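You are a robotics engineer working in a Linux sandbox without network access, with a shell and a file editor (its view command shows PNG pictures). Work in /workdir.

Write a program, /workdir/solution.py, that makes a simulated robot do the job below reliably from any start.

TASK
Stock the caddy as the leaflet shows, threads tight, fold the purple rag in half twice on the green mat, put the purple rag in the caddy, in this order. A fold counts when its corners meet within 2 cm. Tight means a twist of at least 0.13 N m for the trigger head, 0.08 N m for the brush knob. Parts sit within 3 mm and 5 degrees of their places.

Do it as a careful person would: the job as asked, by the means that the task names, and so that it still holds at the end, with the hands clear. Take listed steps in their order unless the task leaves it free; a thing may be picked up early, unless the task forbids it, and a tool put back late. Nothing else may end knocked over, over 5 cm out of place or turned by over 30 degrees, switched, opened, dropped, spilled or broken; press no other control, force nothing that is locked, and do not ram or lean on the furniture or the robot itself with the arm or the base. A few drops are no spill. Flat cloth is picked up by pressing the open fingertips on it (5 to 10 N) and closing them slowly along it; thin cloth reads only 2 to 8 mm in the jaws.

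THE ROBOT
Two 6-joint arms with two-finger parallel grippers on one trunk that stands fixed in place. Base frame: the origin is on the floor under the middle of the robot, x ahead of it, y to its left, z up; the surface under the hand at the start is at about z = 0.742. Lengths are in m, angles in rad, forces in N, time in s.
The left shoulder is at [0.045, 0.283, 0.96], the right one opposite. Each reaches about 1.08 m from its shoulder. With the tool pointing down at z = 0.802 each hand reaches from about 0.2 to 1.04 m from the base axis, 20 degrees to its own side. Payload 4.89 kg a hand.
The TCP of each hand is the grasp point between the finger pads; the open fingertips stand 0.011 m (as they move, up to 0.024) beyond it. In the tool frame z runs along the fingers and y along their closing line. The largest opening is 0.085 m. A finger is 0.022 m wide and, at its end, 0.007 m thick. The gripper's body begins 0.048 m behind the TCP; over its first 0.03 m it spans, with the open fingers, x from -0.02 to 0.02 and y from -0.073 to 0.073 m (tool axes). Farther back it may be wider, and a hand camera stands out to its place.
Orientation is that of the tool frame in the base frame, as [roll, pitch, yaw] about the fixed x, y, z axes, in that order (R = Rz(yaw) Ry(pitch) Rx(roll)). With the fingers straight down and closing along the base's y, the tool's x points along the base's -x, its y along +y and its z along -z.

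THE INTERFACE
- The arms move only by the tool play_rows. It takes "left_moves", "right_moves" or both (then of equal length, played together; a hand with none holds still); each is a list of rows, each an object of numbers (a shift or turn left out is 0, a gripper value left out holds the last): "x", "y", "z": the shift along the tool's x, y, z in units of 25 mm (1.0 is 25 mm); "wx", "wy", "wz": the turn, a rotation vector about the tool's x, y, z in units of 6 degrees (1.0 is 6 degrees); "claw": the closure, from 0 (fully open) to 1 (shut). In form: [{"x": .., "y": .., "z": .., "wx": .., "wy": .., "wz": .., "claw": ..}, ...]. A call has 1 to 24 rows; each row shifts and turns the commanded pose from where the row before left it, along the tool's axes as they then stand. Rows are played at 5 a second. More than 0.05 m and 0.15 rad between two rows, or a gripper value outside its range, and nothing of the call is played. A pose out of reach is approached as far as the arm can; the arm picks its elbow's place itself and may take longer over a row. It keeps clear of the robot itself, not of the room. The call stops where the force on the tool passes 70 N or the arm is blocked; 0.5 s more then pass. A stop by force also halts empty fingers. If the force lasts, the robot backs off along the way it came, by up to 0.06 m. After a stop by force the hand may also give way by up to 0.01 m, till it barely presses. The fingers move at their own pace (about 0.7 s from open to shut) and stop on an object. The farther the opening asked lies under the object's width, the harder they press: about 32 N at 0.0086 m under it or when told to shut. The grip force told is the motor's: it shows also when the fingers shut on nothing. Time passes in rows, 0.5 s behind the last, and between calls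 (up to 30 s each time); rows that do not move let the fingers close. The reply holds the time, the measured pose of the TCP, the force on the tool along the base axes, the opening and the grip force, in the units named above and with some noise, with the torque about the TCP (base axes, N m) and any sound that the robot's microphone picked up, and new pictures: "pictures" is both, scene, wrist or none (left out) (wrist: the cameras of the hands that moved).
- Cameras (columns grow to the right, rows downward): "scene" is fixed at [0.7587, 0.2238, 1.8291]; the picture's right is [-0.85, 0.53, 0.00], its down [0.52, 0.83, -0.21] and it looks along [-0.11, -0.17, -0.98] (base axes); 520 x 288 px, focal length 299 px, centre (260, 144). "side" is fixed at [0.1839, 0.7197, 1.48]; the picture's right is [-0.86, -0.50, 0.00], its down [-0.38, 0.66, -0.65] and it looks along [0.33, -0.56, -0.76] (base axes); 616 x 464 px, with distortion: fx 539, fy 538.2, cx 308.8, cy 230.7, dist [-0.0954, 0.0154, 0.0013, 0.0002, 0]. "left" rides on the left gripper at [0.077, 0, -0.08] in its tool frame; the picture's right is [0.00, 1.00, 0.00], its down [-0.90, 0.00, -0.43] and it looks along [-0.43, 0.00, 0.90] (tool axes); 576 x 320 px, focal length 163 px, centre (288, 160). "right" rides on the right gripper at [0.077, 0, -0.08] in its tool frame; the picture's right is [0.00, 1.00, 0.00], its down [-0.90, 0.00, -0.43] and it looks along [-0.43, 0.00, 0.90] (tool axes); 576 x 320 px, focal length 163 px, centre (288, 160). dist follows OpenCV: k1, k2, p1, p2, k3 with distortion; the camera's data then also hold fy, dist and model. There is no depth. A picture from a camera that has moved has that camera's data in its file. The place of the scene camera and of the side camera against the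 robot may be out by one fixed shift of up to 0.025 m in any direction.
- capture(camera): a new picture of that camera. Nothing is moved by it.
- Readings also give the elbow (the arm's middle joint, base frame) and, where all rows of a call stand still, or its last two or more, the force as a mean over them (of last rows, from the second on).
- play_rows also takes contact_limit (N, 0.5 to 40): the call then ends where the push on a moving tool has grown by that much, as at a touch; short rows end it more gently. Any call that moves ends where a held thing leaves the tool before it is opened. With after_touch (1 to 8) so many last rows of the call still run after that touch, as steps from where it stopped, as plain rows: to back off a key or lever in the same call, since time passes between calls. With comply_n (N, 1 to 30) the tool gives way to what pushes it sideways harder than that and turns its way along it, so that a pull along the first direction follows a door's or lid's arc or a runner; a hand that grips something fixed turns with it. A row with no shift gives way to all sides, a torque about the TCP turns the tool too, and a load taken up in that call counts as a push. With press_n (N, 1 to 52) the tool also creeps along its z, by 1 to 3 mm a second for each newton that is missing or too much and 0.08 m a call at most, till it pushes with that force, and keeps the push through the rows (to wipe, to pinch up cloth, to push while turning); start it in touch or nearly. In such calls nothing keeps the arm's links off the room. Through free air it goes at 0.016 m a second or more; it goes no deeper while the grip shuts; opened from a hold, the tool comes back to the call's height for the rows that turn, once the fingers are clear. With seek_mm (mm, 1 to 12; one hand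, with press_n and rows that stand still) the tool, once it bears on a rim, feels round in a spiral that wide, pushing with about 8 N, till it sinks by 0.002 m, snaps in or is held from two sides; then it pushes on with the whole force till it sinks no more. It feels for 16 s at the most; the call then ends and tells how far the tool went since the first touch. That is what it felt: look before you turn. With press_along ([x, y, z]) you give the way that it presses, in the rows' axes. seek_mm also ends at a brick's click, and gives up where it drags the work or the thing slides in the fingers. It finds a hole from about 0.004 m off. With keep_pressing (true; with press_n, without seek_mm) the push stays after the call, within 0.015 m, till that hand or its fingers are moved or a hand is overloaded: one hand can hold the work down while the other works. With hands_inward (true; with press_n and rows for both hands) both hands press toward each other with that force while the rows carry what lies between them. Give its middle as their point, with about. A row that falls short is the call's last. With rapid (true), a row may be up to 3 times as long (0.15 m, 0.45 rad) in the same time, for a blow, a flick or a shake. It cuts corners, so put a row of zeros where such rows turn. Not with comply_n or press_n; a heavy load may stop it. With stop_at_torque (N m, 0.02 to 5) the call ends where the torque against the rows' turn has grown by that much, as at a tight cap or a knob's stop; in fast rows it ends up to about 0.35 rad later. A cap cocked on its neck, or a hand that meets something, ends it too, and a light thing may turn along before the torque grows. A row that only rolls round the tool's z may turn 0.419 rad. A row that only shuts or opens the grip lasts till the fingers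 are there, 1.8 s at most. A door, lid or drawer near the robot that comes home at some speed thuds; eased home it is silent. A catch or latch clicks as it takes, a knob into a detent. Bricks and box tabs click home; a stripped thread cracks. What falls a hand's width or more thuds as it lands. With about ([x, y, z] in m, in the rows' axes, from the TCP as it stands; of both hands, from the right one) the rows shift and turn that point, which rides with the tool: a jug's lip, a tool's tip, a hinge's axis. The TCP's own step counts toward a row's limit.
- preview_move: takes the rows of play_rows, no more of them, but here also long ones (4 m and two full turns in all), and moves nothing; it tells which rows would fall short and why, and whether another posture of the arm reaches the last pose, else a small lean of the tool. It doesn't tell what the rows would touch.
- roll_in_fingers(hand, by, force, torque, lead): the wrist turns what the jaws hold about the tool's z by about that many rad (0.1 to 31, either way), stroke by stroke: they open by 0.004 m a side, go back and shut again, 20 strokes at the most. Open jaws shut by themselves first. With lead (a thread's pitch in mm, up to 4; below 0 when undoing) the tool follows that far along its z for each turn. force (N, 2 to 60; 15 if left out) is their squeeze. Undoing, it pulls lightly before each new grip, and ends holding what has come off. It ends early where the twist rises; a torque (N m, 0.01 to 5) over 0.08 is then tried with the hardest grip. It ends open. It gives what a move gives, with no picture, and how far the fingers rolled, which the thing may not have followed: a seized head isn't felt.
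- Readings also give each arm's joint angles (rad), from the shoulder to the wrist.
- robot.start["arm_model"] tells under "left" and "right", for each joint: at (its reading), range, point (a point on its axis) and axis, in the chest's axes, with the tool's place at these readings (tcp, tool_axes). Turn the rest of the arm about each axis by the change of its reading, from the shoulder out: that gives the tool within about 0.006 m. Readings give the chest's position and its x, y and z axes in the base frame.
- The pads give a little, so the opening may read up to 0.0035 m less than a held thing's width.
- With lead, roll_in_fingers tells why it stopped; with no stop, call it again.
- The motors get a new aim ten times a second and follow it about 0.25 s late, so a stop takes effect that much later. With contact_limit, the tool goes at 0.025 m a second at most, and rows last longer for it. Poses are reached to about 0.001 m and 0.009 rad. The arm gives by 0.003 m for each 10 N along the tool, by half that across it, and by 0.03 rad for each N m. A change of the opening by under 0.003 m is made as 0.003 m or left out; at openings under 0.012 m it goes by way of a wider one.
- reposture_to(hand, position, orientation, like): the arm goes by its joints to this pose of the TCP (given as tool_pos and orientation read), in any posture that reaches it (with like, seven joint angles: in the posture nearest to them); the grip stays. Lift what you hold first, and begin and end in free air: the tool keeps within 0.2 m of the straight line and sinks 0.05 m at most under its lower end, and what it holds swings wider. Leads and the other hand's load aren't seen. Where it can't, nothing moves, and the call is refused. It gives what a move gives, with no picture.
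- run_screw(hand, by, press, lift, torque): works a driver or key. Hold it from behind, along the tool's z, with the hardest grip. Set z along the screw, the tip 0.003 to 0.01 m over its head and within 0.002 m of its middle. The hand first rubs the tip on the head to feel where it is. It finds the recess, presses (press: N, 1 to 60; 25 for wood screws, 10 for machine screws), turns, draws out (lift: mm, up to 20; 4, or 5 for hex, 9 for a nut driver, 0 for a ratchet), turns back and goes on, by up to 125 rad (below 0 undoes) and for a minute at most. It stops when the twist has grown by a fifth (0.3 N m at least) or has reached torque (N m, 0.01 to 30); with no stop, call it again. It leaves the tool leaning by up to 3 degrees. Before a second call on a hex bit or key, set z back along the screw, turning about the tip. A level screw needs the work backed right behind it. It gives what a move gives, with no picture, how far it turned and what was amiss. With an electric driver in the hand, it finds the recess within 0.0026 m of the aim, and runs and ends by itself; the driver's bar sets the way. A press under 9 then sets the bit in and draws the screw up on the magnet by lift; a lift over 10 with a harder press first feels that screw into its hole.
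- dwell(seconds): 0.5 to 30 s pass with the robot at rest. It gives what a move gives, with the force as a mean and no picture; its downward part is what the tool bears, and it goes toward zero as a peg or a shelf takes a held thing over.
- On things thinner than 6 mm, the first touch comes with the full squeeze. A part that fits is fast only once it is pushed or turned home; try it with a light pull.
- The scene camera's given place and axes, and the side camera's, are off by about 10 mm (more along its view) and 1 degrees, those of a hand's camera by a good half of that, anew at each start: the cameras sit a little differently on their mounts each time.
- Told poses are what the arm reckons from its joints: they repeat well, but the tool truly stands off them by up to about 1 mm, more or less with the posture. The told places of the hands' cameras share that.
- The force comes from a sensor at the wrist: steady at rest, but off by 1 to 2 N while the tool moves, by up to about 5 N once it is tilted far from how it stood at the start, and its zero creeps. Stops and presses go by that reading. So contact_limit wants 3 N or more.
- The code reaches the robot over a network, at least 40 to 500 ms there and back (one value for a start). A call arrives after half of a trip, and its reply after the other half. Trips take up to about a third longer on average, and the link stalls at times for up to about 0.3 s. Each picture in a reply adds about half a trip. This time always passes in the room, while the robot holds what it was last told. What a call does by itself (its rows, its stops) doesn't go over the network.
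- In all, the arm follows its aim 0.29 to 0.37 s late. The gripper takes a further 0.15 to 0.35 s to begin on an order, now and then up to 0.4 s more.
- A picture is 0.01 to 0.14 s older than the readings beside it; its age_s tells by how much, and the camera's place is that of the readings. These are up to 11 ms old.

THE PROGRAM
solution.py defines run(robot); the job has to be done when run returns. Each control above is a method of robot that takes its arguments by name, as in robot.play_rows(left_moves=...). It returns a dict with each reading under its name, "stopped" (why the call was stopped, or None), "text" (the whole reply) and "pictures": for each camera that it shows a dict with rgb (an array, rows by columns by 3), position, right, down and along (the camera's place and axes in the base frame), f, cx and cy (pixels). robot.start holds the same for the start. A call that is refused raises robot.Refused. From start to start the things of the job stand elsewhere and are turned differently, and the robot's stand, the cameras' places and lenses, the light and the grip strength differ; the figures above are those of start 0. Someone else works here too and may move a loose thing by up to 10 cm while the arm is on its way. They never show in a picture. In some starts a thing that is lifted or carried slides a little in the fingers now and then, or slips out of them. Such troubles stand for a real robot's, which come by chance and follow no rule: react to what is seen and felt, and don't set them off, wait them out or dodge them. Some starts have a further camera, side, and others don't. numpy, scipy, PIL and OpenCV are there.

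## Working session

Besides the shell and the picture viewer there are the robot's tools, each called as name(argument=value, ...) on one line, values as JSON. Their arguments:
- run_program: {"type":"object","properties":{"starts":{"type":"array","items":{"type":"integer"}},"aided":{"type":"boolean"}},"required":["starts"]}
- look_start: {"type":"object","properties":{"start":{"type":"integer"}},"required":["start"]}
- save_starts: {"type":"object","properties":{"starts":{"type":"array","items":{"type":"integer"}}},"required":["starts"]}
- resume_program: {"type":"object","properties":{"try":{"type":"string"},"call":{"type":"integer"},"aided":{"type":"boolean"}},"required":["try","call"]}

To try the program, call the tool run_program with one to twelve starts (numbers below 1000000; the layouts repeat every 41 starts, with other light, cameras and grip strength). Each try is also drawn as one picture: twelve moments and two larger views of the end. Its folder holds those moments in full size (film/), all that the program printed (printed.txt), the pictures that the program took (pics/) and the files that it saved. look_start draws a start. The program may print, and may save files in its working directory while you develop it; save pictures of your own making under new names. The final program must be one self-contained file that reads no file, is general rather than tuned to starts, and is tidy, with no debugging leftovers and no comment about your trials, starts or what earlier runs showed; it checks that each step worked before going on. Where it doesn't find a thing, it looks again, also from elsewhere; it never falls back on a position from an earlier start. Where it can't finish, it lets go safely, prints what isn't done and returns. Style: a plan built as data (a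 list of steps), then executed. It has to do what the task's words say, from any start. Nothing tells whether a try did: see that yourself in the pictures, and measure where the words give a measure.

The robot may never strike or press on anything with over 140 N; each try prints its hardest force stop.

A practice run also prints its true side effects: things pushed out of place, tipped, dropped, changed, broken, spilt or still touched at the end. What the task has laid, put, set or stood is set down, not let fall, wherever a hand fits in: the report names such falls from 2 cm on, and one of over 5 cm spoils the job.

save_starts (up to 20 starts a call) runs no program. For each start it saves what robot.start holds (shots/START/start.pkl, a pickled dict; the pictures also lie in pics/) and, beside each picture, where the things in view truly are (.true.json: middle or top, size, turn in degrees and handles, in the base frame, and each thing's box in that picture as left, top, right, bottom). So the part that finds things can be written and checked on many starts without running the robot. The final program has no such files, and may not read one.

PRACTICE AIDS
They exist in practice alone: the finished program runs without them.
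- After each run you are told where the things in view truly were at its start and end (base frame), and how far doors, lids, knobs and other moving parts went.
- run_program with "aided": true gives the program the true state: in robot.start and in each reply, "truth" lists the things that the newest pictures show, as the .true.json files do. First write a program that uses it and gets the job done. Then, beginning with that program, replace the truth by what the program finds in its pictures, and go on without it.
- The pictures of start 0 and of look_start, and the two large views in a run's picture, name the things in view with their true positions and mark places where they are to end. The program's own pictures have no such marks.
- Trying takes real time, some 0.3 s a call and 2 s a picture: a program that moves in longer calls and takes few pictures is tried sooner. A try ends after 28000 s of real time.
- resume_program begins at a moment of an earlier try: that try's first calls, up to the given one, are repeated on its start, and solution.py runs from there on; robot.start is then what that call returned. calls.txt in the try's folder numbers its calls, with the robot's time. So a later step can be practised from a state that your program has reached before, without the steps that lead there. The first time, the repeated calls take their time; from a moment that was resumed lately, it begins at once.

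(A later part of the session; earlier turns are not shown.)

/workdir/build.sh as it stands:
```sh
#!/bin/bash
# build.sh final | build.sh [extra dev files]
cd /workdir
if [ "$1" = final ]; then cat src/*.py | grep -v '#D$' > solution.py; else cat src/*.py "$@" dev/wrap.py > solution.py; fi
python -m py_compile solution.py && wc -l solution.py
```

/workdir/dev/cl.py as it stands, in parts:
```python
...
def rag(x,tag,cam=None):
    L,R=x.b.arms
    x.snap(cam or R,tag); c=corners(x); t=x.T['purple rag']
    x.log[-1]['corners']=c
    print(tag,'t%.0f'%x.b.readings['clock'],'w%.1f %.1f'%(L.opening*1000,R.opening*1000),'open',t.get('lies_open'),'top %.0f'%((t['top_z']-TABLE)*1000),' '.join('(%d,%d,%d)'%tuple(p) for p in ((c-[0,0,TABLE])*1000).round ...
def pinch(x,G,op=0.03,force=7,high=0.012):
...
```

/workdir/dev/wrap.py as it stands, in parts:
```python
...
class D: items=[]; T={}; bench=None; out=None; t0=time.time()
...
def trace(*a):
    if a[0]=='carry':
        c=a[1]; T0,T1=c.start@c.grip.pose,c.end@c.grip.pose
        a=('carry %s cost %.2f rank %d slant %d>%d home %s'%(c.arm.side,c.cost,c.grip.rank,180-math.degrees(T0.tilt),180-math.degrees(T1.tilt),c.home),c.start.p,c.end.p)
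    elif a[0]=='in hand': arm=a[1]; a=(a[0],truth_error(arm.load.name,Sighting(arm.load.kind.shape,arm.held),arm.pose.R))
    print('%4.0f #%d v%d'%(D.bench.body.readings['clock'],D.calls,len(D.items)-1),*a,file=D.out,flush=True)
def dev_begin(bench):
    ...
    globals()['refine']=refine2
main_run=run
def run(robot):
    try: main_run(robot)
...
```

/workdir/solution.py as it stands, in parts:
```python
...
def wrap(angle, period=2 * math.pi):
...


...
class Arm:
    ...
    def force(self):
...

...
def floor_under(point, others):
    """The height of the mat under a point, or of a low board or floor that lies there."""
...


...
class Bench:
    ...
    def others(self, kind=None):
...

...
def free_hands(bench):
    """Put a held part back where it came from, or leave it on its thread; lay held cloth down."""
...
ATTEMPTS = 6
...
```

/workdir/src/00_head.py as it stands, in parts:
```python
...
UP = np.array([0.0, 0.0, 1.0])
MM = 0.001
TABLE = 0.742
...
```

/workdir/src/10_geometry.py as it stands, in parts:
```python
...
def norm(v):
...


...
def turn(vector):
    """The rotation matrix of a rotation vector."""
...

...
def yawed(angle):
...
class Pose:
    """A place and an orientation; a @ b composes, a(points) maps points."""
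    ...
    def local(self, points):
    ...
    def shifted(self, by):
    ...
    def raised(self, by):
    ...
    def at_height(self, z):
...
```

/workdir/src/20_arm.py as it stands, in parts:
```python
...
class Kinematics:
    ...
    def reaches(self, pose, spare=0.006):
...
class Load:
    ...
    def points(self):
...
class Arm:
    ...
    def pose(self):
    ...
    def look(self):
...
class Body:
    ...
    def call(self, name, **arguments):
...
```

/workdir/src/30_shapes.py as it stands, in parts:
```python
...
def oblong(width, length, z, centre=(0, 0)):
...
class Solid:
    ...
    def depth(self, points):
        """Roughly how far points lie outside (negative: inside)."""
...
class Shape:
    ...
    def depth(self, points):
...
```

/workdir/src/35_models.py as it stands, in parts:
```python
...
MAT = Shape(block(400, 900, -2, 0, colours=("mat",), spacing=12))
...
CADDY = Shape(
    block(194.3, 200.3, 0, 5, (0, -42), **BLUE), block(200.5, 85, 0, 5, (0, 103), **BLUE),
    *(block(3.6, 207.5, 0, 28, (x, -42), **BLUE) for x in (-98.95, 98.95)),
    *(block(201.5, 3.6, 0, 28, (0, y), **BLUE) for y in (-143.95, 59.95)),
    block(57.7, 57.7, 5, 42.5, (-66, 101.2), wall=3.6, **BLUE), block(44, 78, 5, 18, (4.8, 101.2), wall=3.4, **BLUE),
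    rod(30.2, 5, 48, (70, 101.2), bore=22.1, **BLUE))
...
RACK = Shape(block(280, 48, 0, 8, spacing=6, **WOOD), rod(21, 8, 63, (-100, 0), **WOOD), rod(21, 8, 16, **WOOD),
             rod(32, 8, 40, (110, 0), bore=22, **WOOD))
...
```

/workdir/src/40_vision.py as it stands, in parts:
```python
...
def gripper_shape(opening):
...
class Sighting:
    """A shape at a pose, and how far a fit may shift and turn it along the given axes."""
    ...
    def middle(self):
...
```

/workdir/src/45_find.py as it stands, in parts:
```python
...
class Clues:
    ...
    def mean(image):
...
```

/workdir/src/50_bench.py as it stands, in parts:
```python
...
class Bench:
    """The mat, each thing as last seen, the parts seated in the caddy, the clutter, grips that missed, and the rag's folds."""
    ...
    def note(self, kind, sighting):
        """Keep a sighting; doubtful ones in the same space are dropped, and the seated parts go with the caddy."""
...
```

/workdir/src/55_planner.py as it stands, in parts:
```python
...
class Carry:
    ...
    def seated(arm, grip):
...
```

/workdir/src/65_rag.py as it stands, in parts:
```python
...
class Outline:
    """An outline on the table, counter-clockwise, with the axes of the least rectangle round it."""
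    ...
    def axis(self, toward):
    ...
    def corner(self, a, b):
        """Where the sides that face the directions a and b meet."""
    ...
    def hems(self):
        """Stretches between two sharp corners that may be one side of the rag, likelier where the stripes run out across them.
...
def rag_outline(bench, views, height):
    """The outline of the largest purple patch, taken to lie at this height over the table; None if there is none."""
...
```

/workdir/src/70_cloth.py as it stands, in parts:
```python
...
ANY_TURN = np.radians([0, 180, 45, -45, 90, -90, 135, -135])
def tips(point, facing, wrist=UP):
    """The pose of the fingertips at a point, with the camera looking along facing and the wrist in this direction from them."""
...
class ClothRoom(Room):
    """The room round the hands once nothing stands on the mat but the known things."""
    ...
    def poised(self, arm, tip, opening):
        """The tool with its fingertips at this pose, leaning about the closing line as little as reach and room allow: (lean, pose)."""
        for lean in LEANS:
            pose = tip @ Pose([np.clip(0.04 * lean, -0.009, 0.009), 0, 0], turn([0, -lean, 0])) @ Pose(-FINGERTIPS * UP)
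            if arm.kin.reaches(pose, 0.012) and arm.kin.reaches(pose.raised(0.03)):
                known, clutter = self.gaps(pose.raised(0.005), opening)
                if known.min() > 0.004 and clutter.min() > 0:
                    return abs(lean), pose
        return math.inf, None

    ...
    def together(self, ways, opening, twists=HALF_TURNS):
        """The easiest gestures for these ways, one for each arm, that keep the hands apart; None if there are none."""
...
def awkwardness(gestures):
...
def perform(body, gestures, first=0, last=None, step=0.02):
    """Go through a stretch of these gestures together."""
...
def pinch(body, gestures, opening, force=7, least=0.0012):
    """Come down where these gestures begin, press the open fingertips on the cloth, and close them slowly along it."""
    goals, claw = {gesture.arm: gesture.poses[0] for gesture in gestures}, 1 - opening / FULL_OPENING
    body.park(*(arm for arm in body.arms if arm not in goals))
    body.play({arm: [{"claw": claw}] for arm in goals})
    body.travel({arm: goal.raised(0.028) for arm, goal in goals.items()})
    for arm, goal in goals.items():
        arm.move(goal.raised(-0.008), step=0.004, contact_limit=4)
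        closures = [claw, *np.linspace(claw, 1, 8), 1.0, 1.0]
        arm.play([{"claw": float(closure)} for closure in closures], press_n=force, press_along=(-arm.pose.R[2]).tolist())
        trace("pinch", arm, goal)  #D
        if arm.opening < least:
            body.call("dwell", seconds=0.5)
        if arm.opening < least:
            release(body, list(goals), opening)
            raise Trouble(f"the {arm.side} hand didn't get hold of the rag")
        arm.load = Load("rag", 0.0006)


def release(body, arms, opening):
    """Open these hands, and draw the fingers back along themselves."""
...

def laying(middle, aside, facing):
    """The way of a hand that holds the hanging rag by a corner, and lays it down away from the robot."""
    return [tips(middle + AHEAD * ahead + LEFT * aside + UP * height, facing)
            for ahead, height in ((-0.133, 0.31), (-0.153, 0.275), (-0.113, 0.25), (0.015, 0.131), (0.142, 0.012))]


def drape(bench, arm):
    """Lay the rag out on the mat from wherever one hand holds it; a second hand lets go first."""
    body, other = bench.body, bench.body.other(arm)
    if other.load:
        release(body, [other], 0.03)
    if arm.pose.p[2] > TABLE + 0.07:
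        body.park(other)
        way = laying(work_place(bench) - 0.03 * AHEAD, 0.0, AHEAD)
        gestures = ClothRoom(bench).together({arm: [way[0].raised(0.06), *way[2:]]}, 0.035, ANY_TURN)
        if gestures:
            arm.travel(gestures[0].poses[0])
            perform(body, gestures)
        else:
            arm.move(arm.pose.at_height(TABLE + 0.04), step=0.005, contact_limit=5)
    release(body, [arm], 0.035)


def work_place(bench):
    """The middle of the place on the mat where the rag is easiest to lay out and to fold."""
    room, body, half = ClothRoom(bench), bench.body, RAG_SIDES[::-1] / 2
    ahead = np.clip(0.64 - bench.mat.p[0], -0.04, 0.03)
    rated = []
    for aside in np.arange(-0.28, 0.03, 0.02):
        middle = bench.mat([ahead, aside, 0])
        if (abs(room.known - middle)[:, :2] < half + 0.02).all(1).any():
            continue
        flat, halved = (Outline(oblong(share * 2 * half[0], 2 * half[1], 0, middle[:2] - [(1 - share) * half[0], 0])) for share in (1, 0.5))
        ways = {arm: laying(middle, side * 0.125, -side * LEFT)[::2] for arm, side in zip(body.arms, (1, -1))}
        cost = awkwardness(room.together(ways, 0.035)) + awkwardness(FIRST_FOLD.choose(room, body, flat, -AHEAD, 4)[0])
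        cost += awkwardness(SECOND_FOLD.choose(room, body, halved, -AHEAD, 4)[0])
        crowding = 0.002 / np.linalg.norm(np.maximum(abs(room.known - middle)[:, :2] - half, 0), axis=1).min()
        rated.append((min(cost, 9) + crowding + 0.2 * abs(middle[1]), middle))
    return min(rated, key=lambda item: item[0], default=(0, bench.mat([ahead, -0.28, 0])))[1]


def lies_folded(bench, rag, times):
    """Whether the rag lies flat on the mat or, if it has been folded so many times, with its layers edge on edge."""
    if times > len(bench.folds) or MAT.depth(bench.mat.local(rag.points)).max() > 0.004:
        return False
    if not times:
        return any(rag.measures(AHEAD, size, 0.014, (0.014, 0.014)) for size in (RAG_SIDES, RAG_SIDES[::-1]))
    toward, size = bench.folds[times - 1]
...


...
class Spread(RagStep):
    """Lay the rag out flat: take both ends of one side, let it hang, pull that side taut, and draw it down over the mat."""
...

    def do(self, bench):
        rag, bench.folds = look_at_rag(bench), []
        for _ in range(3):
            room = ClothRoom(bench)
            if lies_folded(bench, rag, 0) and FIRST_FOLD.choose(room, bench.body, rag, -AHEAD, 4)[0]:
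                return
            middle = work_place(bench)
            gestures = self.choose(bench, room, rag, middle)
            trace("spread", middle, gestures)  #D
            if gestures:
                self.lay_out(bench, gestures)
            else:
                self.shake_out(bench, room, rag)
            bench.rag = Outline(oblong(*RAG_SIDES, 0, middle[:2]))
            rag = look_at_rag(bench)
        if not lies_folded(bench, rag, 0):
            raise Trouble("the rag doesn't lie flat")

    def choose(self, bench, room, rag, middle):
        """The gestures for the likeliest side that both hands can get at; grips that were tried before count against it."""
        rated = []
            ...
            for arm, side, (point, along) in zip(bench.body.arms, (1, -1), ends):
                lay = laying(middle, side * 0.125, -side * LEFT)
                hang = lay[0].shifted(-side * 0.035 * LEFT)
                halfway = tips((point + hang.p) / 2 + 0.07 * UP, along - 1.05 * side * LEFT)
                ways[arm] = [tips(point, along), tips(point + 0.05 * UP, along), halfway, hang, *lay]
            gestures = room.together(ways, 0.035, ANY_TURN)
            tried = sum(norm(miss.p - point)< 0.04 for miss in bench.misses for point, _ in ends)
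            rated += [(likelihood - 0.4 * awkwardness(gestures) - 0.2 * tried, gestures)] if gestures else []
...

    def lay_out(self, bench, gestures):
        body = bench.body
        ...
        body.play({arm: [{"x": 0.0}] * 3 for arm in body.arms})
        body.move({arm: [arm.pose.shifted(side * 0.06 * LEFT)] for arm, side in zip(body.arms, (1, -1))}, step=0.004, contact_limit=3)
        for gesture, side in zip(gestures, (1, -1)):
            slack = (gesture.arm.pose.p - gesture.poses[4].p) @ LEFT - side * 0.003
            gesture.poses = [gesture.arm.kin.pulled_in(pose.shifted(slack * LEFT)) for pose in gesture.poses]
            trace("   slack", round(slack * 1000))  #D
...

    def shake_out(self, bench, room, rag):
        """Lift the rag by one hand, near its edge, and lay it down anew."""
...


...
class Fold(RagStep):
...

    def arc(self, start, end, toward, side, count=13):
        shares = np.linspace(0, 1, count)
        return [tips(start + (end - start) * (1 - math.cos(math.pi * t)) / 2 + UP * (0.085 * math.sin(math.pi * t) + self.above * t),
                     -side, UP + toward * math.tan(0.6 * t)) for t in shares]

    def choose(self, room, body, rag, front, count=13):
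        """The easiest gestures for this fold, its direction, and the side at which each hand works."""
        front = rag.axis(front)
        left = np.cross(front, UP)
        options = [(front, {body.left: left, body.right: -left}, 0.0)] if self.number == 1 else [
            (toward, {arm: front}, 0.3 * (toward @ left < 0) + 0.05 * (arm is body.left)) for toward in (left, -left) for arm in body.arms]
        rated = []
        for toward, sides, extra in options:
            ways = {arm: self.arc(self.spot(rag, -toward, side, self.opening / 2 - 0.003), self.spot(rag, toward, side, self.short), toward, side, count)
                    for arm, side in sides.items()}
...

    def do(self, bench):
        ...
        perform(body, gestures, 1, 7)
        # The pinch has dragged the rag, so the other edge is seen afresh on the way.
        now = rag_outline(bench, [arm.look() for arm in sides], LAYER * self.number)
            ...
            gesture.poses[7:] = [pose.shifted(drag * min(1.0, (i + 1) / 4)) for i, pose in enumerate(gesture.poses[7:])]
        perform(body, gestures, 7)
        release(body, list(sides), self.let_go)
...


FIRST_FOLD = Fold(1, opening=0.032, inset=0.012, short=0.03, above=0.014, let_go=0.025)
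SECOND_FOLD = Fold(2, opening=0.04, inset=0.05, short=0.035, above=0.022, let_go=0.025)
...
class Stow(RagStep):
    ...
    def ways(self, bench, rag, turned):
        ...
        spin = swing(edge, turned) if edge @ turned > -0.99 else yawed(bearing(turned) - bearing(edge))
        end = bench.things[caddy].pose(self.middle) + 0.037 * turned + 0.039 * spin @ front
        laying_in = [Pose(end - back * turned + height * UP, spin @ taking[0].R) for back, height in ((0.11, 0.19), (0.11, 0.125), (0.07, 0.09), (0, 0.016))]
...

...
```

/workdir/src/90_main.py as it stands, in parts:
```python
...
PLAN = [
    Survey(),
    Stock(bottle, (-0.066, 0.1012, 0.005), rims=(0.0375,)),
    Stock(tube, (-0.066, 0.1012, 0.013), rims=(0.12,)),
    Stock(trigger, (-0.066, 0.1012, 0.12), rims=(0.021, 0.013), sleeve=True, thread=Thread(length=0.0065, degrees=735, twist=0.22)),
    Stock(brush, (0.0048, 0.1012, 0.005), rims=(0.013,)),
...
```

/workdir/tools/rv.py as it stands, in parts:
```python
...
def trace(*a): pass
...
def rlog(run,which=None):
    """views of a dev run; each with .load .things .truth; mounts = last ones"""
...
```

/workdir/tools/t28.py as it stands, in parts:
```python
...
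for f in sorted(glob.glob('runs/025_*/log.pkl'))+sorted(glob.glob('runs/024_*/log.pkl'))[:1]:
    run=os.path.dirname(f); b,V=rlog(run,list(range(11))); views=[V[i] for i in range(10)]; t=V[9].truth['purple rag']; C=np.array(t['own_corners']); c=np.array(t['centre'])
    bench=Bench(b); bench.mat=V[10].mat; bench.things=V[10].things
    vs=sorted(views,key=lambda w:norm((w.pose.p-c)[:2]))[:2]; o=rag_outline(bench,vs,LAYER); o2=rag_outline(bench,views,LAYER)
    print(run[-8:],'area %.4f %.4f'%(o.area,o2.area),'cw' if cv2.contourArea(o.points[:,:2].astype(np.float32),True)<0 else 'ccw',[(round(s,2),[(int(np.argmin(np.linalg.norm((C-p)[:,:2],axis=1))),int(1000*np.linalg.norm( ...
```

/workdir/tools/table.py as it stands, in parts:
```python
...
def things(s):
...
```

```bash
cd /workdir; export OMP_NUM_THREADS=1 OPENBLAS_NUM_THREADS=1; python - <<'EOF'
def sub(f,a,b):
    s=open(f).read(); assert s.count(a)==1,(f,a,s.count(a)); open(f,'w').write(s.replace(a,b))
f='src/70_cloth.py'
sub(f,'turn([0, -lean, 0])','turn([0, lean, 0])')
sub(f,'''        if arm.opening < least:
            body.call("dwell", seconds=0.5)
''','')
sub(f,'0.039 * spin @ front','0.043 * spin @ front')
sub(f,'-side * 0.035 * LEFT','-side * 0.025 * LEFT')
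sub(f,'norm(miss.p - point)< 0.04','norm(miss.p - point) < 0.04')
s=open(f).read()
a=s.index('        # The pinch has dragged'); b=s.index('        perform(body, gestures, 7)')
s=s[:a]+'''        for gesture, drag in zip(gestures, self.dragged(bench, rag, toward, sides)):
            gesture.poses[7:] = [pose.shifted(drag * min(1.0, (i + 1) / 4)) for i, pose in enumerate(gesture.poses[7:])]
'''+s[b:]
a=s.index('    def do(self, bench):\n        body, room, rag')
s=s[:a]+'''    def dragged(self, bench, rag, toward, sides):
        """How far the pinch has dragged the corners that the hands aim at, as seen from the way there."""
        now, across, drags = rag_outline(bench, [arm.look() for arm in sides], LAYER * self.number), np.cross(UP, toward), []
        for side in sides.values():
            before = rag.corner(toward, side)
            near = now.points[np.linalg.norm(now.points - before, axis=1) < 0.06] if now else []
            drags.append(Outline(near).corner(toward, side) - before if len(near) > 20 else -toward * self.opening / 2)
            trace("drag", drags[-1] @ toward, drags[-1] @ across, before + drags[-1])  #D
        aside = across * np.clip(np.mean(drags, 0) @ across, -0.015, 0.015)
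        return [toward * np.clip(drag @ toward, -0.03, 0.005) + aside for drag in drags]

'''+s[a:]
open(f,'w').write(s)
EOF
ls shots | tr '\n' ' '; ls shots/3 shots/3/pics; cat > tools/t29.py <<'EOF'
exec(open('tools/rv.py').read().split("if __name__")[0])
import json
b,V=rlog('025_start143',list(range(11))); views=[V[i] for i in range(10)]; c=np.array(V[9].truth['purple rag']['centre'])
bench0=Bench(b); bench0.mat=V[10].mat; bench0.things=V[10].things; O=rag_outline(bench0,sorted(views,key=lambda w:norm((w.pose.p-c)[:2]))[:2],LAYER); H=O.hems(); CL=bench0.mat.local(b.clutter)
def G(gs): return ' '.join('%s%d/%d~%d'%(g.arm.side[0],math.degrees(g.twist),round(180-math.degrees(g.poses[0].tilt)),round(g.cost*10)) for g in gs) if gs else 'NONE'
def one(n):
    T={}
    for f in glob.glob(f'shots/{n}/pics/*.true.json'):
        d=json.load(open(f)); d=d['things'] if isinstance(d,dict) else d
        for t in d: T[t['name']+('_top' if 'top' in t else '')]=t
    t0=time.time(); bench=Bench(b); M=np.array(T['green mat_top']['top']); bench.mat=Pose(M).at_height(TABLE); bench.clutter=bench.mat(CL)
    t=T['caddy']; R=yawed(math.radians(t['yaw'])); bench.things[rack]=Sighting(RACK,bench.mat.shifted([0,0.41,0]))
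    for step in PLAN[1:9]: bench.seated[step.kind]=step.place
    bench.note(caddy,Sighting(CADDY,Pose(np.array(t['centre'])-R@CADDY.middle,R).at_height(TABLE)))
    d=(np.array(T['purple rag']['centre'])-c)*[1,1,0]; rag=Outline(O.points+d); rag.hems=lambda:[(l,[(p+d,a) for p,a in e]) for l,e in H]
    room=ClothRoom(bench); m=work_place(bench); g=Spread().choose(bench,room,rag,m)
    out='%2d mat %.2f %5.2f cad %.2f %4d place %5.2f %5.2f | sp %s'%(n,*M[:2],t['centre'][1]-M[1],t['yaw'],*(m-M)[:2],G(g))
    flat=Outline(oblong(.292,.276,0,m[:2])); g,tw,_=FIRST_FOLD.choose(room,b,flat,-AHEAD); out+=' | f1 '+G(g)
    half=Outline(oblong(.15,.276,0,m[:2]-[.06,0])); g,tw2,_=SECOND_FOLD.choose(room,b,half,-AHEAD); out+=' | f2 %s %d'%(G(g),tw2[1])
    bench.folds=[(tw,0),(tw2,0)]; q=Outline(oblong(.15,.142,0,m[:2]-[.06,0]+tw2[:2]*.052))
    try: out+=' | st '+G(PLAN[-1].choose(bench,q))
    except Trouble: out+=' | st NONE'
    return out+' %.0fs'%(time.time()-t0)
from multiprocessing import Pool
for l in Pool(2).imap(one,[int(a) for a in sys.argv[1:]] or range(41),1): print(l,flush=True)
EOF
time python tools/t29.py
```

```text
0 1 10 11 12 13 14 15 16 17 18 19 2 20 21 22 23 24 25 26 27 28 29 3 30 31 32 33 34 35 36 37 38 39 4 40 41 42 43 44 45 46 47 48 49 5 50 51 52 53 54 55 56 57 58 59 6 7 8 9 shots/3:
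pics
start.pkl

shots/3/pics:
000_left.json
000_left.png
000_left.true.json
000_right.json
000_right.png
000_right.true.json
000_scene.json
000_scene.png
000_scene.true.json
000_side.json
000_side.png
000_side.true.json
 0 mat 0.60  0.04 cad 0.19  -97 place  0.03 -0.16 | sp l0/0~0 r0/0~0 | f1 l0/0~0 r0/0~0 | f2 r0/0~0 1 | st r0/12~0 r0/12~0 3s
 1 mat 0.65 -0.01 cad 0.22  111 place -0.01 -0.18 | sp l0/0~0 r0/0~0 | f1 l0/0~0 r0/0~0 | f2 r0/0~0 1 | st l0/12~0 l0/12~0 3s
 2 mat 0.60 -0.01 cad 0.23  -94 place  0.03 -0.12 | sp l0/0~0 r0/0~0 | f1 l0/0~0 r0/0~0 | f2 r0/0~0 1 | st r0/12~0 r0/12~0 3s
 3 mat 0.60 -0.01 cad 0.22   -4 place  0.03 -0.16 | sp l0/0~0 r0/0~0 | f1 l0/0~0 r0/0~0 | f2 r0/0~0 1 | st l0/12~0 l0/12~0 3s
 4 mat 0.65 -0.06 cad 0.21   -8 place -0.01 -0.16 | sp l0/0~0 r0/0~0 | f1 l0/0~0 r0/0~0 | f2 r0/0~0 1 | st l0/12~0 l0/12~0 2s
 5 mat 0.75 -0.11 cad 0.15  -90 place -0.04 -0.12 | sp NONE | f1 NONE | f2 r0/0~0 1 | st l0/12~0 l0/12~0 2s
 6 mat 0.70 -0.01 cad 0.24  -90 place -0.04 -0.10 | sp l0/0~0 r0/0~0 | f1 l0/0~0 r0/0~0 | f2 r0/0~0 1 | st l0/12~0 l0/12~0 3s
 7 mat 0.60 -0.01 cad 0.24  -90 place  0.03 -0.10 | sp l0/0~0 r0/0~0 | f1 l0/0~0 r0/0~0 | f2 r0/0~0 1 | st r0/12~0 r0/12~0 3s
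 8 mat 0.60 -0.06 cad 0.24  -90 place  0.03 -0.10 | sp l0/0~0 r0/0~0 | f1 l0/0~0 r0/0~0 | f2 r0/0~0 1 | st r0/12~0 r0/12~0 3s
 9 mat 0.75 -0.01 cad 0.24  -90 place -0.04 -0.10 | sp l45/5~8 r0/0~0 | f1 l0/0~0 r0/0~0 | f2 r0/0~0 1 | st l0/12~0 l0/12~0 3s
10 mat 0.60  0.09 cad 0.25  -90 place  0.03 -0.10 | sp l0/0~0 r0/0~0 | f1 l0/0~0 r0/0~0 | f2 r0/0~0 1 | st l0/12~0 l0/12~0 3s
11 mat 0.70 -0.06 cad 0.25   89 place -0.04 -0.14 | sp l-90/10~11 r0/0~0 | f1 l0/0~0 r0/0~0 | f2 r0/0~0 1 | st l180/12~2 l180/12~2 3s
12 mat 0.55 -0.01 cad 0.24  -75 place  0.03 -0.08 | sp l0/0~0 r0/0~0 | f1 l0/0~0 r0/0~0 | f2 r0/0~0 1 | st l0/12~0 l0/12~0 3s
13 mat 0.55  0.04 cad 0.21 -174 place  0.03 -0.12 | sp l0/0~0 r0/0~0 | f1 l180/0~2 r0/0~0 | f2 r0/0~0 -1 | st r0/12~0 r0/12~0 3s
14 mat 0.55 -0.01 cad 0.22 -102 place  0.03 -0.08 | sp l0/0~0 r0/0~0 | f1 l0/0~0 r0/0~0 | f2 r0/0~0 1 | st r0/12~0 r0/12~0 3s
15 mat 0.65 -0.01 cad 0.20  -68 place -0.01 -0.18 | sp l0/0~0 r0/0~0 | f1 l0/0~0 r0/0~0 | f2 r0/0~0 1 | st l0/12~0 l0/12~0 3s
16 mat 0.75 -0.06 cad 0.24  -90 place -0.04 -0.10 | sp l-90/25~19 r0/0~0 | f1 l0/0~0 r0/0~0 | f2 r0/0~0 1 | st l0/12~0 l0/12~0 3s
17 mat 0.65 -0.01 cad 0.15  -88 place -0.01 -0.20 | sp l0/0~0 r0/0~0 | f1 l0/0~0 r0/0~0 | f2 r0/0~0 1 | st r0/12~0 r0/12~0 3s
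18 mat 0.55  0.04 cad 0.22  114 place  0.03 -0.14 | sp l0/0~0 r0/0~0 | f1 l180/0~2 r0/0~1 | f2 r0/0~3 1 | st l0/12~0 l0/12~0 3s
19 mat 0.75 -0.01 cad 0.22  176 place -0.04 -0.14 | sp l-90/15~13 r0/0~0 | f1 l0/0~0 r0/0~0 | f2 r0/0~1 1 | st l0/12~0 l0/12~0 3s
20 mat 0.65  0.04 cad 0.18  -87 place -0.01 -0.16 | sp l0/0~0 r0/0~0 | f1 l0/0~0 r0/0~0 | f2 r0/0~0 1 | st r0/12~0 r0/12~0 3s
21 mat 0.70 -0.06 cad 0.24  -97 place -0.04 -0.10 | sp l-90/10~11 r0/0~0 | f1 l0/0~0 r0/0~0 | f2 r0/0~0 1 | st l0/12~0 l0/12~0 3s
22 mat 0.65  0.09 cad 0.21 -114 place -0.01 -0.18 | sp l0/0~0 r0/0~0 | f1 l0/0~0 r0/0~0 | f2 r0/0~0 1 | st l0/12~0 l0/12~0 3s
23 mat 0.70 -0.06 cad 0.22 -105 place -0.04 -0.16 | sp l-90/10~11 r0/0~0 | f1 l0/0~0 r0/0~0 | f2 r0/0~0 1 | st r0/12~0 r0/12~0 3s
24 mat 0.65 -0.01 cad 0.24  -90 place -0.01 -0.10 | sp l0/0~0 r0/0~0 | f1 l0/0~0 r0/0~0 | f2 r0/0~0 1 | st r0/12~0 r0/12~0 3s
25 mat 0.70 -0.01 cad 0.22 -167 place -0.04 -0.18 | sp l-90/10~11 r0/0~0 | f1 l0/0~0 r0/0~0 | f2 r0/0~0 1 | st l0/12~0 l0/12~0 3s
26 mat 0.65 -0.11 cad 0.24  -90 place -0.01 -0.10 | sp l45/10~10 r0/0~0 | f1 l0/0~0 r0/0~0 | f2 r0/0~0 1 | st r0/12~0 r0/12~0 3s
27 mat 0.65 -0.01 cad 0.20  175 place -0.01 -0.20 | sp l0/0~0 r0/0~0 | f1 l0/0~0 r0/0~0 | f2 r0/0~0 1 | st l0/12~0 l0/12~0 3s
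28 mat 0.70  0.09 cad 0.25  -90 place -0.04 -0.10 | sp l0/0~0 r0/0~0 | f1 l0/0~0 r0/0~0 | f2 r0/0~0 1 | st l0/12~0 l0/12~0 3s
29 mat 0.65 -0.01 cad 0.24  -90 place -0.01 -0.10 | sp l0/0~0 r0/0~0 | f1 l0/0~0 r0/0~0 | f2 r0/0~0 1 | st r0/12~0 r0/12~0 3s
30 mat 0.60  0.09 cad 0.22 -174 place  0.03 -0.18 | sp l0/0~0 r0/0~0 | f1 l0/0~0 r0/0~0 | f2 r0/0~0 1 | st l0/12~0 l0/12~0 3s
31 mat 0.65 -0.06 cad 0.24  -90 place -0.01 -0.10 | sp l0/0~0 r0/0~0 | f1 l0/0~0 r0/0~0 | f2 r0/0~0 1 | st r0/12~0 r0/12~0 3s
32 mat 0.70  0.04 cad 0.23  -69 place -0.04 -0.16 | sp l0/0~0 r0/0~0 | f1 l0/0~0 r0/0~0 | f2 r0/0~0 1 | st l0/12~0 l0/12~0 3s
33 mat 0.70 -0.11 cad 0.21 -108 place -0.04 -0.14 | sp l-90/20~16 r0/0~0 | f1 l0/0~0 r0/0~0 | f2 r0/0~0 1 | st r0/12~0 r0/12~0 3s
34 mat 0.60 -0.01 cad 0.21   11 place  0.03 -0.18 | sp l0/0~0 r0/0~0 | f1 l0/0~0 r0/0~0 | f2 r0/0~0 1 | st l0/12~0 l0/12~0 3s
35 mat 0.60  0.04 cad 0.22   79 place  0.03 -0.14 | sp l0/0~0 r0/0~0 | f1 l0/0~0 r0/0~0 | f2 r0/0~0 1 | st l180/12~2 l180/12~2 3s
36 mat 0.65 -0.01 cad 0.21  107 place -0.01 -0.18 | sp l0/0~0 r0/0~0 | f1 l0/0~0 r0/0~0 | f2 r0/0~0 1 | st l0/12~0 l0/12~0 3s
37 mat 0.60 -0.06 cad 0.20    1 place  0.03 -0.12 | sp l0/0~0 r0/0~0 | f1 l0/0~0 r0/0~0 | f2 r0/0~0 1 | st l0/12~0 l0/12~0 3s
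38 mat 0.60 -0.06 cad 0.20  -65 place  0.03 -0.12 | sp l0/0~0 r0/0~0 | f1 l0/0~0 r0/0~0 | f2 r0/0~0 1 | st l0/12~0 l0/12~0 3s
39 mat 0.60 -0.01 cad 0.24  -90 place  0.03 -0.10 | sp l0/0~0 r0/0~0 | f1 l0/0~0 r0/0~0 | f2 r0/0~0 1 | st r0/12~0 r0/12~0 3s
40 mat 0.60  0.09 cad 0.25  -90 place  0.03 -0.10 | sp l0/0~0 r0/0~0 | f1 l0/0~0 r0/0~0 | f2 r0/0~0 1 | st l0/12~0 l0/12~0 3s
real	1m0.954s
user	1m56.904s
sys	0m0.156s
```

```bash
cd /workdir; export OMP_NUM_THREADS=1 OPENBLAS_NUM_THREADS=1; python - <<'EOF'
def sub(f,a,b):
    s=open(f).read(); assert s.count(a)==1,(f,a,s.count(a)); open(f,'w').write(s.replace(a,b))
f='src/70_cloth.py'
s=open(f).read()
a=s.index('def laying('); b=s.index('def drape')
s=s[:a]+'''def laying(place, side):
    """The way of the hand that holds the hanging rag by its left (side 1) or right (-1) corner, and lays it down along a place's x."""
    return [place @ tips(np.array([ahead, 0.125 * side, height]), -(side or 1) * LEFT)
            for ahead, height in ((-0.133, 0.31), (-0.153, 0.275), (-0.113, 0.25), (0.015, 0.131), (0.142, 0.012))]


'''+s[b:]
a=s.index('def work_place('); b=s.index('def lies_folded')
s=s[:a]+'''def work_place(bench):
    """The place and turn on the mat at which the rag is easiest to lay out and to fold."""
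    room, body, (width, length) = ClothRoom(bench), bench.body, RAG_SIDES
    rated = [(9.0, bench.mat.shifted(-0.28 * LEFT))]
    for yaw, aside in itertools.product(np.radians([0, 20, 40]), np.arange(-0.28, -0.03, 0.02)):
        if yaw and min(cost for cost, _ in rated) < 0.3 + yaw:
            break
        nearest = MAT.vertices[:, 0].min() + 0.012 + (length * math.cos(yaw) + width * math.sin(yaw)) / 2
        place = bench.mat @ Pose([max(nearest, min(0.64 - bench.mat.p[0], 0.03)), aside, 0], yawed(yaw))
        flat, halved = (Outline(place(oblong(share * length, width, 0, ((share - 1) * length / 2, 0)))) for share in (1, 0.5))
        free = np.linalg.norm(np.maximum(abs(place.local(room.known))[:, :2] - [length / 2, width / 2], 0), axis=1).min()
        if free > 0.02 and MAT.depth(bench.mat.local(flat.points)).max() < MM:
            cost = awkwardness(room.together({body.left: laying(place, 1)[::2], body.right: laying(place, -1)[::2]}, 0.035))
            cost += sum(awkwardness(fold.choose(room, body, rag, -place.R[:, 0], 4)[0]) for fold, rag in ((FIRST_FOLD, flat), (SECOND_FOLD, halved)))
            rated.append((cost + 0.002 / free + 0.2 * abs(place.p[1]) + yaw / 2, place))
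    return min(rated, key=lambda item: item[0])[1]


'''+s[b:]
open(f,'w').write(s)
sub(f,'''        way = laying(work_place(bench) - 0.03 * AHEAD, 0.0, AHEAD)
''','''        way = laying(work_place(bench), 0)
''')
sub(f,'''            middle = work_place(bench)
            gestures = self.choose(bench, room, rag, middle)
            trace("spread", middle, gestures)  #D
            if gestures:
                self.lay_out(bench, gestures)
''','''            place = work_place(bench)
            gestures = self.choose(bench, room, rag, place)
            trace("spread", place.p, place.yaw, gestures)  #D
            if gestures:
                self.lay_out(bench, gestures, place.R[:, 1])
''')
sub(f,'bench.rag = Outline(oblong(*RAG_SIDES, 0, middle[:2]))','bench.rag = Outline(place(oblong(*RAG_SIDES, 0)))')
sub(f,'def choose(self, bench, room, rag, middle):','def choose(self, bench, room, rag, place):')
sub(f,'''        rated = []
        for likelihood, ends''','''        rated, left = [], place.R[:, 1]
        for likelihood, ends''')
sub(f,'''                lay = laying(middle, side * 0.125, -side * LEFT)
                hang = lay[0].shifted(-side * 0.025 * LEFT)
                halfway = tips((point + hang.p) / 2 + 0.07 * UP, along - 1.05 * side * LEFT)
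''','''                lay = laying(place, side)
                hang = lay[0].shifted(-side * 0.025 * left)
                halfway = tips((point + hang.p) / 2 + 0.07 * UP, along - 1.05 * side * left)
''')
sub(f,'def lay_out(self, bench, gestures):','def lay_out(self, bench, gestures, left):')
sub(f,'side * 0.06 * LEFT','side * 0.06 * left')
sub(f,'.poses[4].p) @ LEFT','.poses[4].p) @ left')
sub(f,'slack * LEFT','slack * left')
sub(f,'''        front = rag.axis(front)
        left = np.cross(front, UP)
        options = [(front, {body.left: left, body.right: -left}, 0.0)] if self.number == 1 else [
            (toward, {arm: front}, 0.3 * (toward @ left < 0) + 0.05 * (arm is body.left)) for toward in (left, -left) for arm in body.arms]
        rated = []
''','''        rated, left = [], np.cross(rag.axis(front), UP)
        if self.number == 1:
            options = [(toward, {body.left: np.cross(toward, UP), body.right: np.cross(UP, toward)}, 1 - toward @ front)
                       for toward in rag.axes if toward @ front > 0.5]
        else:
            options = [(toward, {arm: rag.axis(front)}, 0.3 * (toward @ left < 0) + 0.05 * (arm is body.left))
                       for toward in (left, -left) for arm in body.arms]
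''')
sub(f,'''            if arm.kin.reaches(pose, 0.012) and arm.kin.reaches(pose.raised(0.03)):
''','''            lowest = min(pose(solid.vertices)[:, 2].min() for solid in gripper_shape(opening).solids[4:])
            if arm.kin.reaches(pose, 0.012) and arm.kin.reaches(pose.raised(0.03)) and lowest > TABLE + 0.025:
''')
sub('tools/t29.py',"m=work_place(bench); g=Spread().choose(bench,room,rag,m)","P=work_place(bench); m=P.p; g=Spread().choose(bench,room,rag,P)")
sub('tools/t29.py',"place %5.2f %5.2f |","place %5.2f %5.2f %2d |")
sub('tools/t29.py',"*(m-M)[:2],G(g))","*(m-M)[:2],math.degrees(P.yaw),G(g))")
sub('tools/t29.py',"oblong(.292,.276,0,m[:2])","P(oblong(.292,.276,0))")
sub('tools/t29.py',"oblong(.15,.276,0,m[:2]-[.06,0])); g,tw2,_=SECOND_FOLD.choose(room,b,half,-AHEAD)","P(oblong(.15,.276,0,(-.06,0)))); g,tw2,_=SECOND_FOLD.choose(room,b,half,tw)")
sub('tools/t29.py',"oblong(.15,.142,0,m[:2]-[.06,0]+tw2[:2]*.052)","P(oblong(.15,.142,0,(-.06,0)))+tw2*.052")
sub('tools/t29.py',"G(g),tw2[1])","G(g),round(tw2[1]))")
EOF
time python tools/t29.py 5 16 33 19 13 18 0 26
```

```text
 5 mat 0.75 -0.11 cad 0.15  -90 place -0.04 -0.12  0 | sp NONE | f1 NONE | f2 r0/0~0 1 | st l0/12~0 l0/12~0 3s
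16 mat 0.75 -0.06 cad 0.24  -90 place -0.04 -0.10  0 | sp l-90/25~19 r0/0~0 | f1 l0/0~0 r0/0~0 | f2 r0/0~0 1 | st l0/12~0 l0/12~0 3s
33 mat 0.70 -0.11 cad 0.21 -108 place -0.04 -0.14  0 | sp l-90/20~16 r0/0~0 | f1 l0/0~0 r0/0~0 | f2 r0/0~0 1 | st r0/12~0 r0/12~0 3s
19 mat 0.75 -0.01 cad 0.22  176 place -0.04 -0.14  0 | sp l-90/15~13 r0/0~0 | f1 l0/0~0 r0/0~0 | f2 r0/0~1 1 | st l0/12~0 l0/12~0 3s
13 mat 0.55  0.04 cad 0.21 -174 place  0.03 -0.12  0 | sp l0/0~0 r0/0~0 | f1 l180/0~2 r0/0~0 | f2 r0/0~0 -1 | st r0/12~0 r0/12~0 3s
18 mat 0.55  0.04 cad 0.22  114 place  0.03 -0.14  0 | sp l0/0~0 r0/0~0 | f1 l180/0~2 r0/0~1 | f2 r0/0~3 1 | st l0/12~0 l0/12~0 4s
 0 mat 0.60  0.04 cad 0.19  -97 place  0.03 -0.16  0 | sp l0/0~0 r0/0~0 | f1 l0/0~0 r0/0~0 | f2 r0/0~0 1 | st r0/12~0 r0/12~0 3s
26 mat 0.65 -0.11 cad 0.24  -90 place -0.01 -0.10  0 | sp l45/10~10 r0/0~0 | f1 l0/0~0 r0/0~0 | f2 r0/0~0 1 | st r0/12~0 r0/12~0 3s
real	0m13.487s
user	0m24.606s
sys	0m0.137s
```

```bash
cd /workdir; export OMP_NUM_THREADS=1 OPENBLAS_NUM_THREADS=1; python - <<'EOF'
def sub(f,a,b):
    s=open(f).read(); assert s.count(a)==1,(f,a,s.count(a)); open(f,'w').write(s.replace(a,b))
f='src/70_cloth.py'
sub(f,'-place.R[:, 0], 4)[0])','-place.R[:, 0])[0])')
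sub(f,'rag, -AHEAD, 4)[0]','rag, -AHEAD)[0]')
sub(f,'def choose(self, room, body, rag, front, count=13):','def choose(self, room, body, rag, front):')
sub(f,', toward, side, count)',', toward, side)')
sub(f,'''    def arc(self, start, end, toward, side, count=13):
        shares = np.linspace(0, 1, count)
''','''    def arc(self, start, end, toward, side):
''')
sub(f,'for t in shares]','for t in np.linspace(0, 1, 13)]')
sub(f,'oblong(share * length, width, 0, ((share - 1) * length / 2, 0))','oblong(share * length + 0.016, width, 0, ((share - 1) * length / 2, 0))')
sub(f,'''            else:
                self.shake_out(bench, room, rag)
            bench.rag = Outline(place(oblong(*RAG_SIDES, 0)))
''','''            elif not self.draw_near(bench, room, rag, place([-0.13, 0, 0])):
                self.shake_out(bench, room, rag)
            bench.rag = Outline(place(oblong(*RAG_SIDES, 0)))
''')
sub(f,'''    def shake_out(self, bench, room, rag):''','''    def draw_near(self, bench, room, rag, goal):
        """Slide a rag that lies on the mat far from the goal there, by its middle; tells whether it did."""
        if norm(rag.middle - goal) < 0.16 or floor_under(rag.middle, bench.others()) > TABLE:
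            return False
        across = np.cross(UP, goal - rag.middle)
        way = [tips(point, across) for point in (rag.middle, rag.middle + 0.015 * UP, goal + 0.012 * UP)]
        gestures = min((room.together({arm: way}, 0.05, ANY_TURN) for arm in bench.body.arms), key=awkwardness)
        if gestures:
            pinch(bench.body, gestures, 0.05)
            perform(bench.body, gestures, 1)
            release(bench.body, [gestures[0].arm], 0.05)
        return bool(gestures)

    def shake_out(self, bench, room, rag):''')
sub('dev/wrap.py','''    print('%4.0f #%d v%d\'''','''    elif a[0]=='rag':
        t=D.T.get('purple rag'); o=a[1]; a=('rag',)+((o.middle[:2],'area %.4f'%o.area) if o else ('NONE',))
        if t:
            C=np.array(t['own_corners']); a+=('open',t.get('lies_open'),'top %.0f'%((t['top_z']-TABLE)*1000),'d01,12,23,30,02,13',[int(1000*norm(C[i]-C[j])) for i,j in((0,1),(1,2),(2,3),(3,0),(0,2),(1,3))],'cz',((C[:,2]-TABLE)*1000).round())
    elif a[0]=='pinch':
        arm,g=a[1:]; a=('  pinch',arm.side,'w %.1f'%(arm.opening*1000),'dz %.1f'%((arm.pose.p[2]-g.p[2])*1000),arm.force.round(1))
    elif a[0]=='drag':
        t=D.T.get('purple rag'); C=np.array(t['own_corners']) if t else np.zeros((1,3)); e=(C-a[3])[np.linalg.norm((C-a[3])[:,:2],axis=1).argmin()]
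        a=('  drag %.0f %.0f'%(a[1]*1000,a[2]*1000),'true-seen',(e[:2]*1000).round())
    elif a[0] in('spread','fold','stow'):
        a=(*a[:-1],' '.join('%s tw%d lean%d c%.1f at %s'%(g.arm.side,math.degrees(g.twist),round(180-math.degrees(g.poses[0].tilt)),g.cost,g.poses[0].p[:2]) for g in a[-1]) if a[-1] else 'NONE')
    print('%4.0f #%d v%d\'''')
sub('dev/wrap.py','''main_run=run
''','''GO_ON=True
main_carry=carry_out
def carry_out(bench,plan):
    if not GO_ON: return main_carry(bench,plan)
    global ATTEMPTS
    left=[]; ATTEMPTS=4
    for step in plan[:9]:
        if left and time.time()-D.t0>1500: left.append(step); continue
        if main_carry(bench,[step]):
            left.append(step); ATTEMPTS=2
            try: free_hands(bench)
            except Trouble: pass
    trace('STOCKED real %.0f'%(time.time()-D.t0)); ATTEMPTS=5
    return left+main_carry(bench,plan[9:])
main_run=run
''')
EOF
time python tools/t29.py 5 16 33 9; ./build.sh; python -m pyflakes solution.py 2>/dev/null | head
```

```text
 5 mat 0.75 -0.11 cad 0.15  -90 place -0.00 -0.20 20 | sp NONE | f1 l180/15~9 r0/0~0 | f2 r0/0~0 1 | st l0/12~0 l0/12~0 4s
16 mat 0.75 -0.06 cad 0.24  -90 place -0.04 -0.10  0 | sp l-90/25~19 r0/0~0 | f1 l0/0~0 r0/0~0 | f2 r0/0~0 1 | st l0/12~0 l0/12~0 5s
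33 mat 0.70 -0.11 cad 0.21 -108 place -0.04 -0.12  0 | sp l-90/20~16 r0/0~0 | f1 l180/0~2 r0/0~0 | f2 r0/0~0 1 | st r0/12~0 r0/12~0 4s
 9 mat 0.75 -0.01 cad 0.24  -90 place -0.04 -0.10  0 | sp l45/5~8 r0/0~0 | f1 l0/0~0 r0/0~0 | f2 r0/0~0 1 | st l0/12~0 l0/12~0 5s
2343 solution.py
real	0m10.360s
user	0m18.236s
sys	0m0.135s
```

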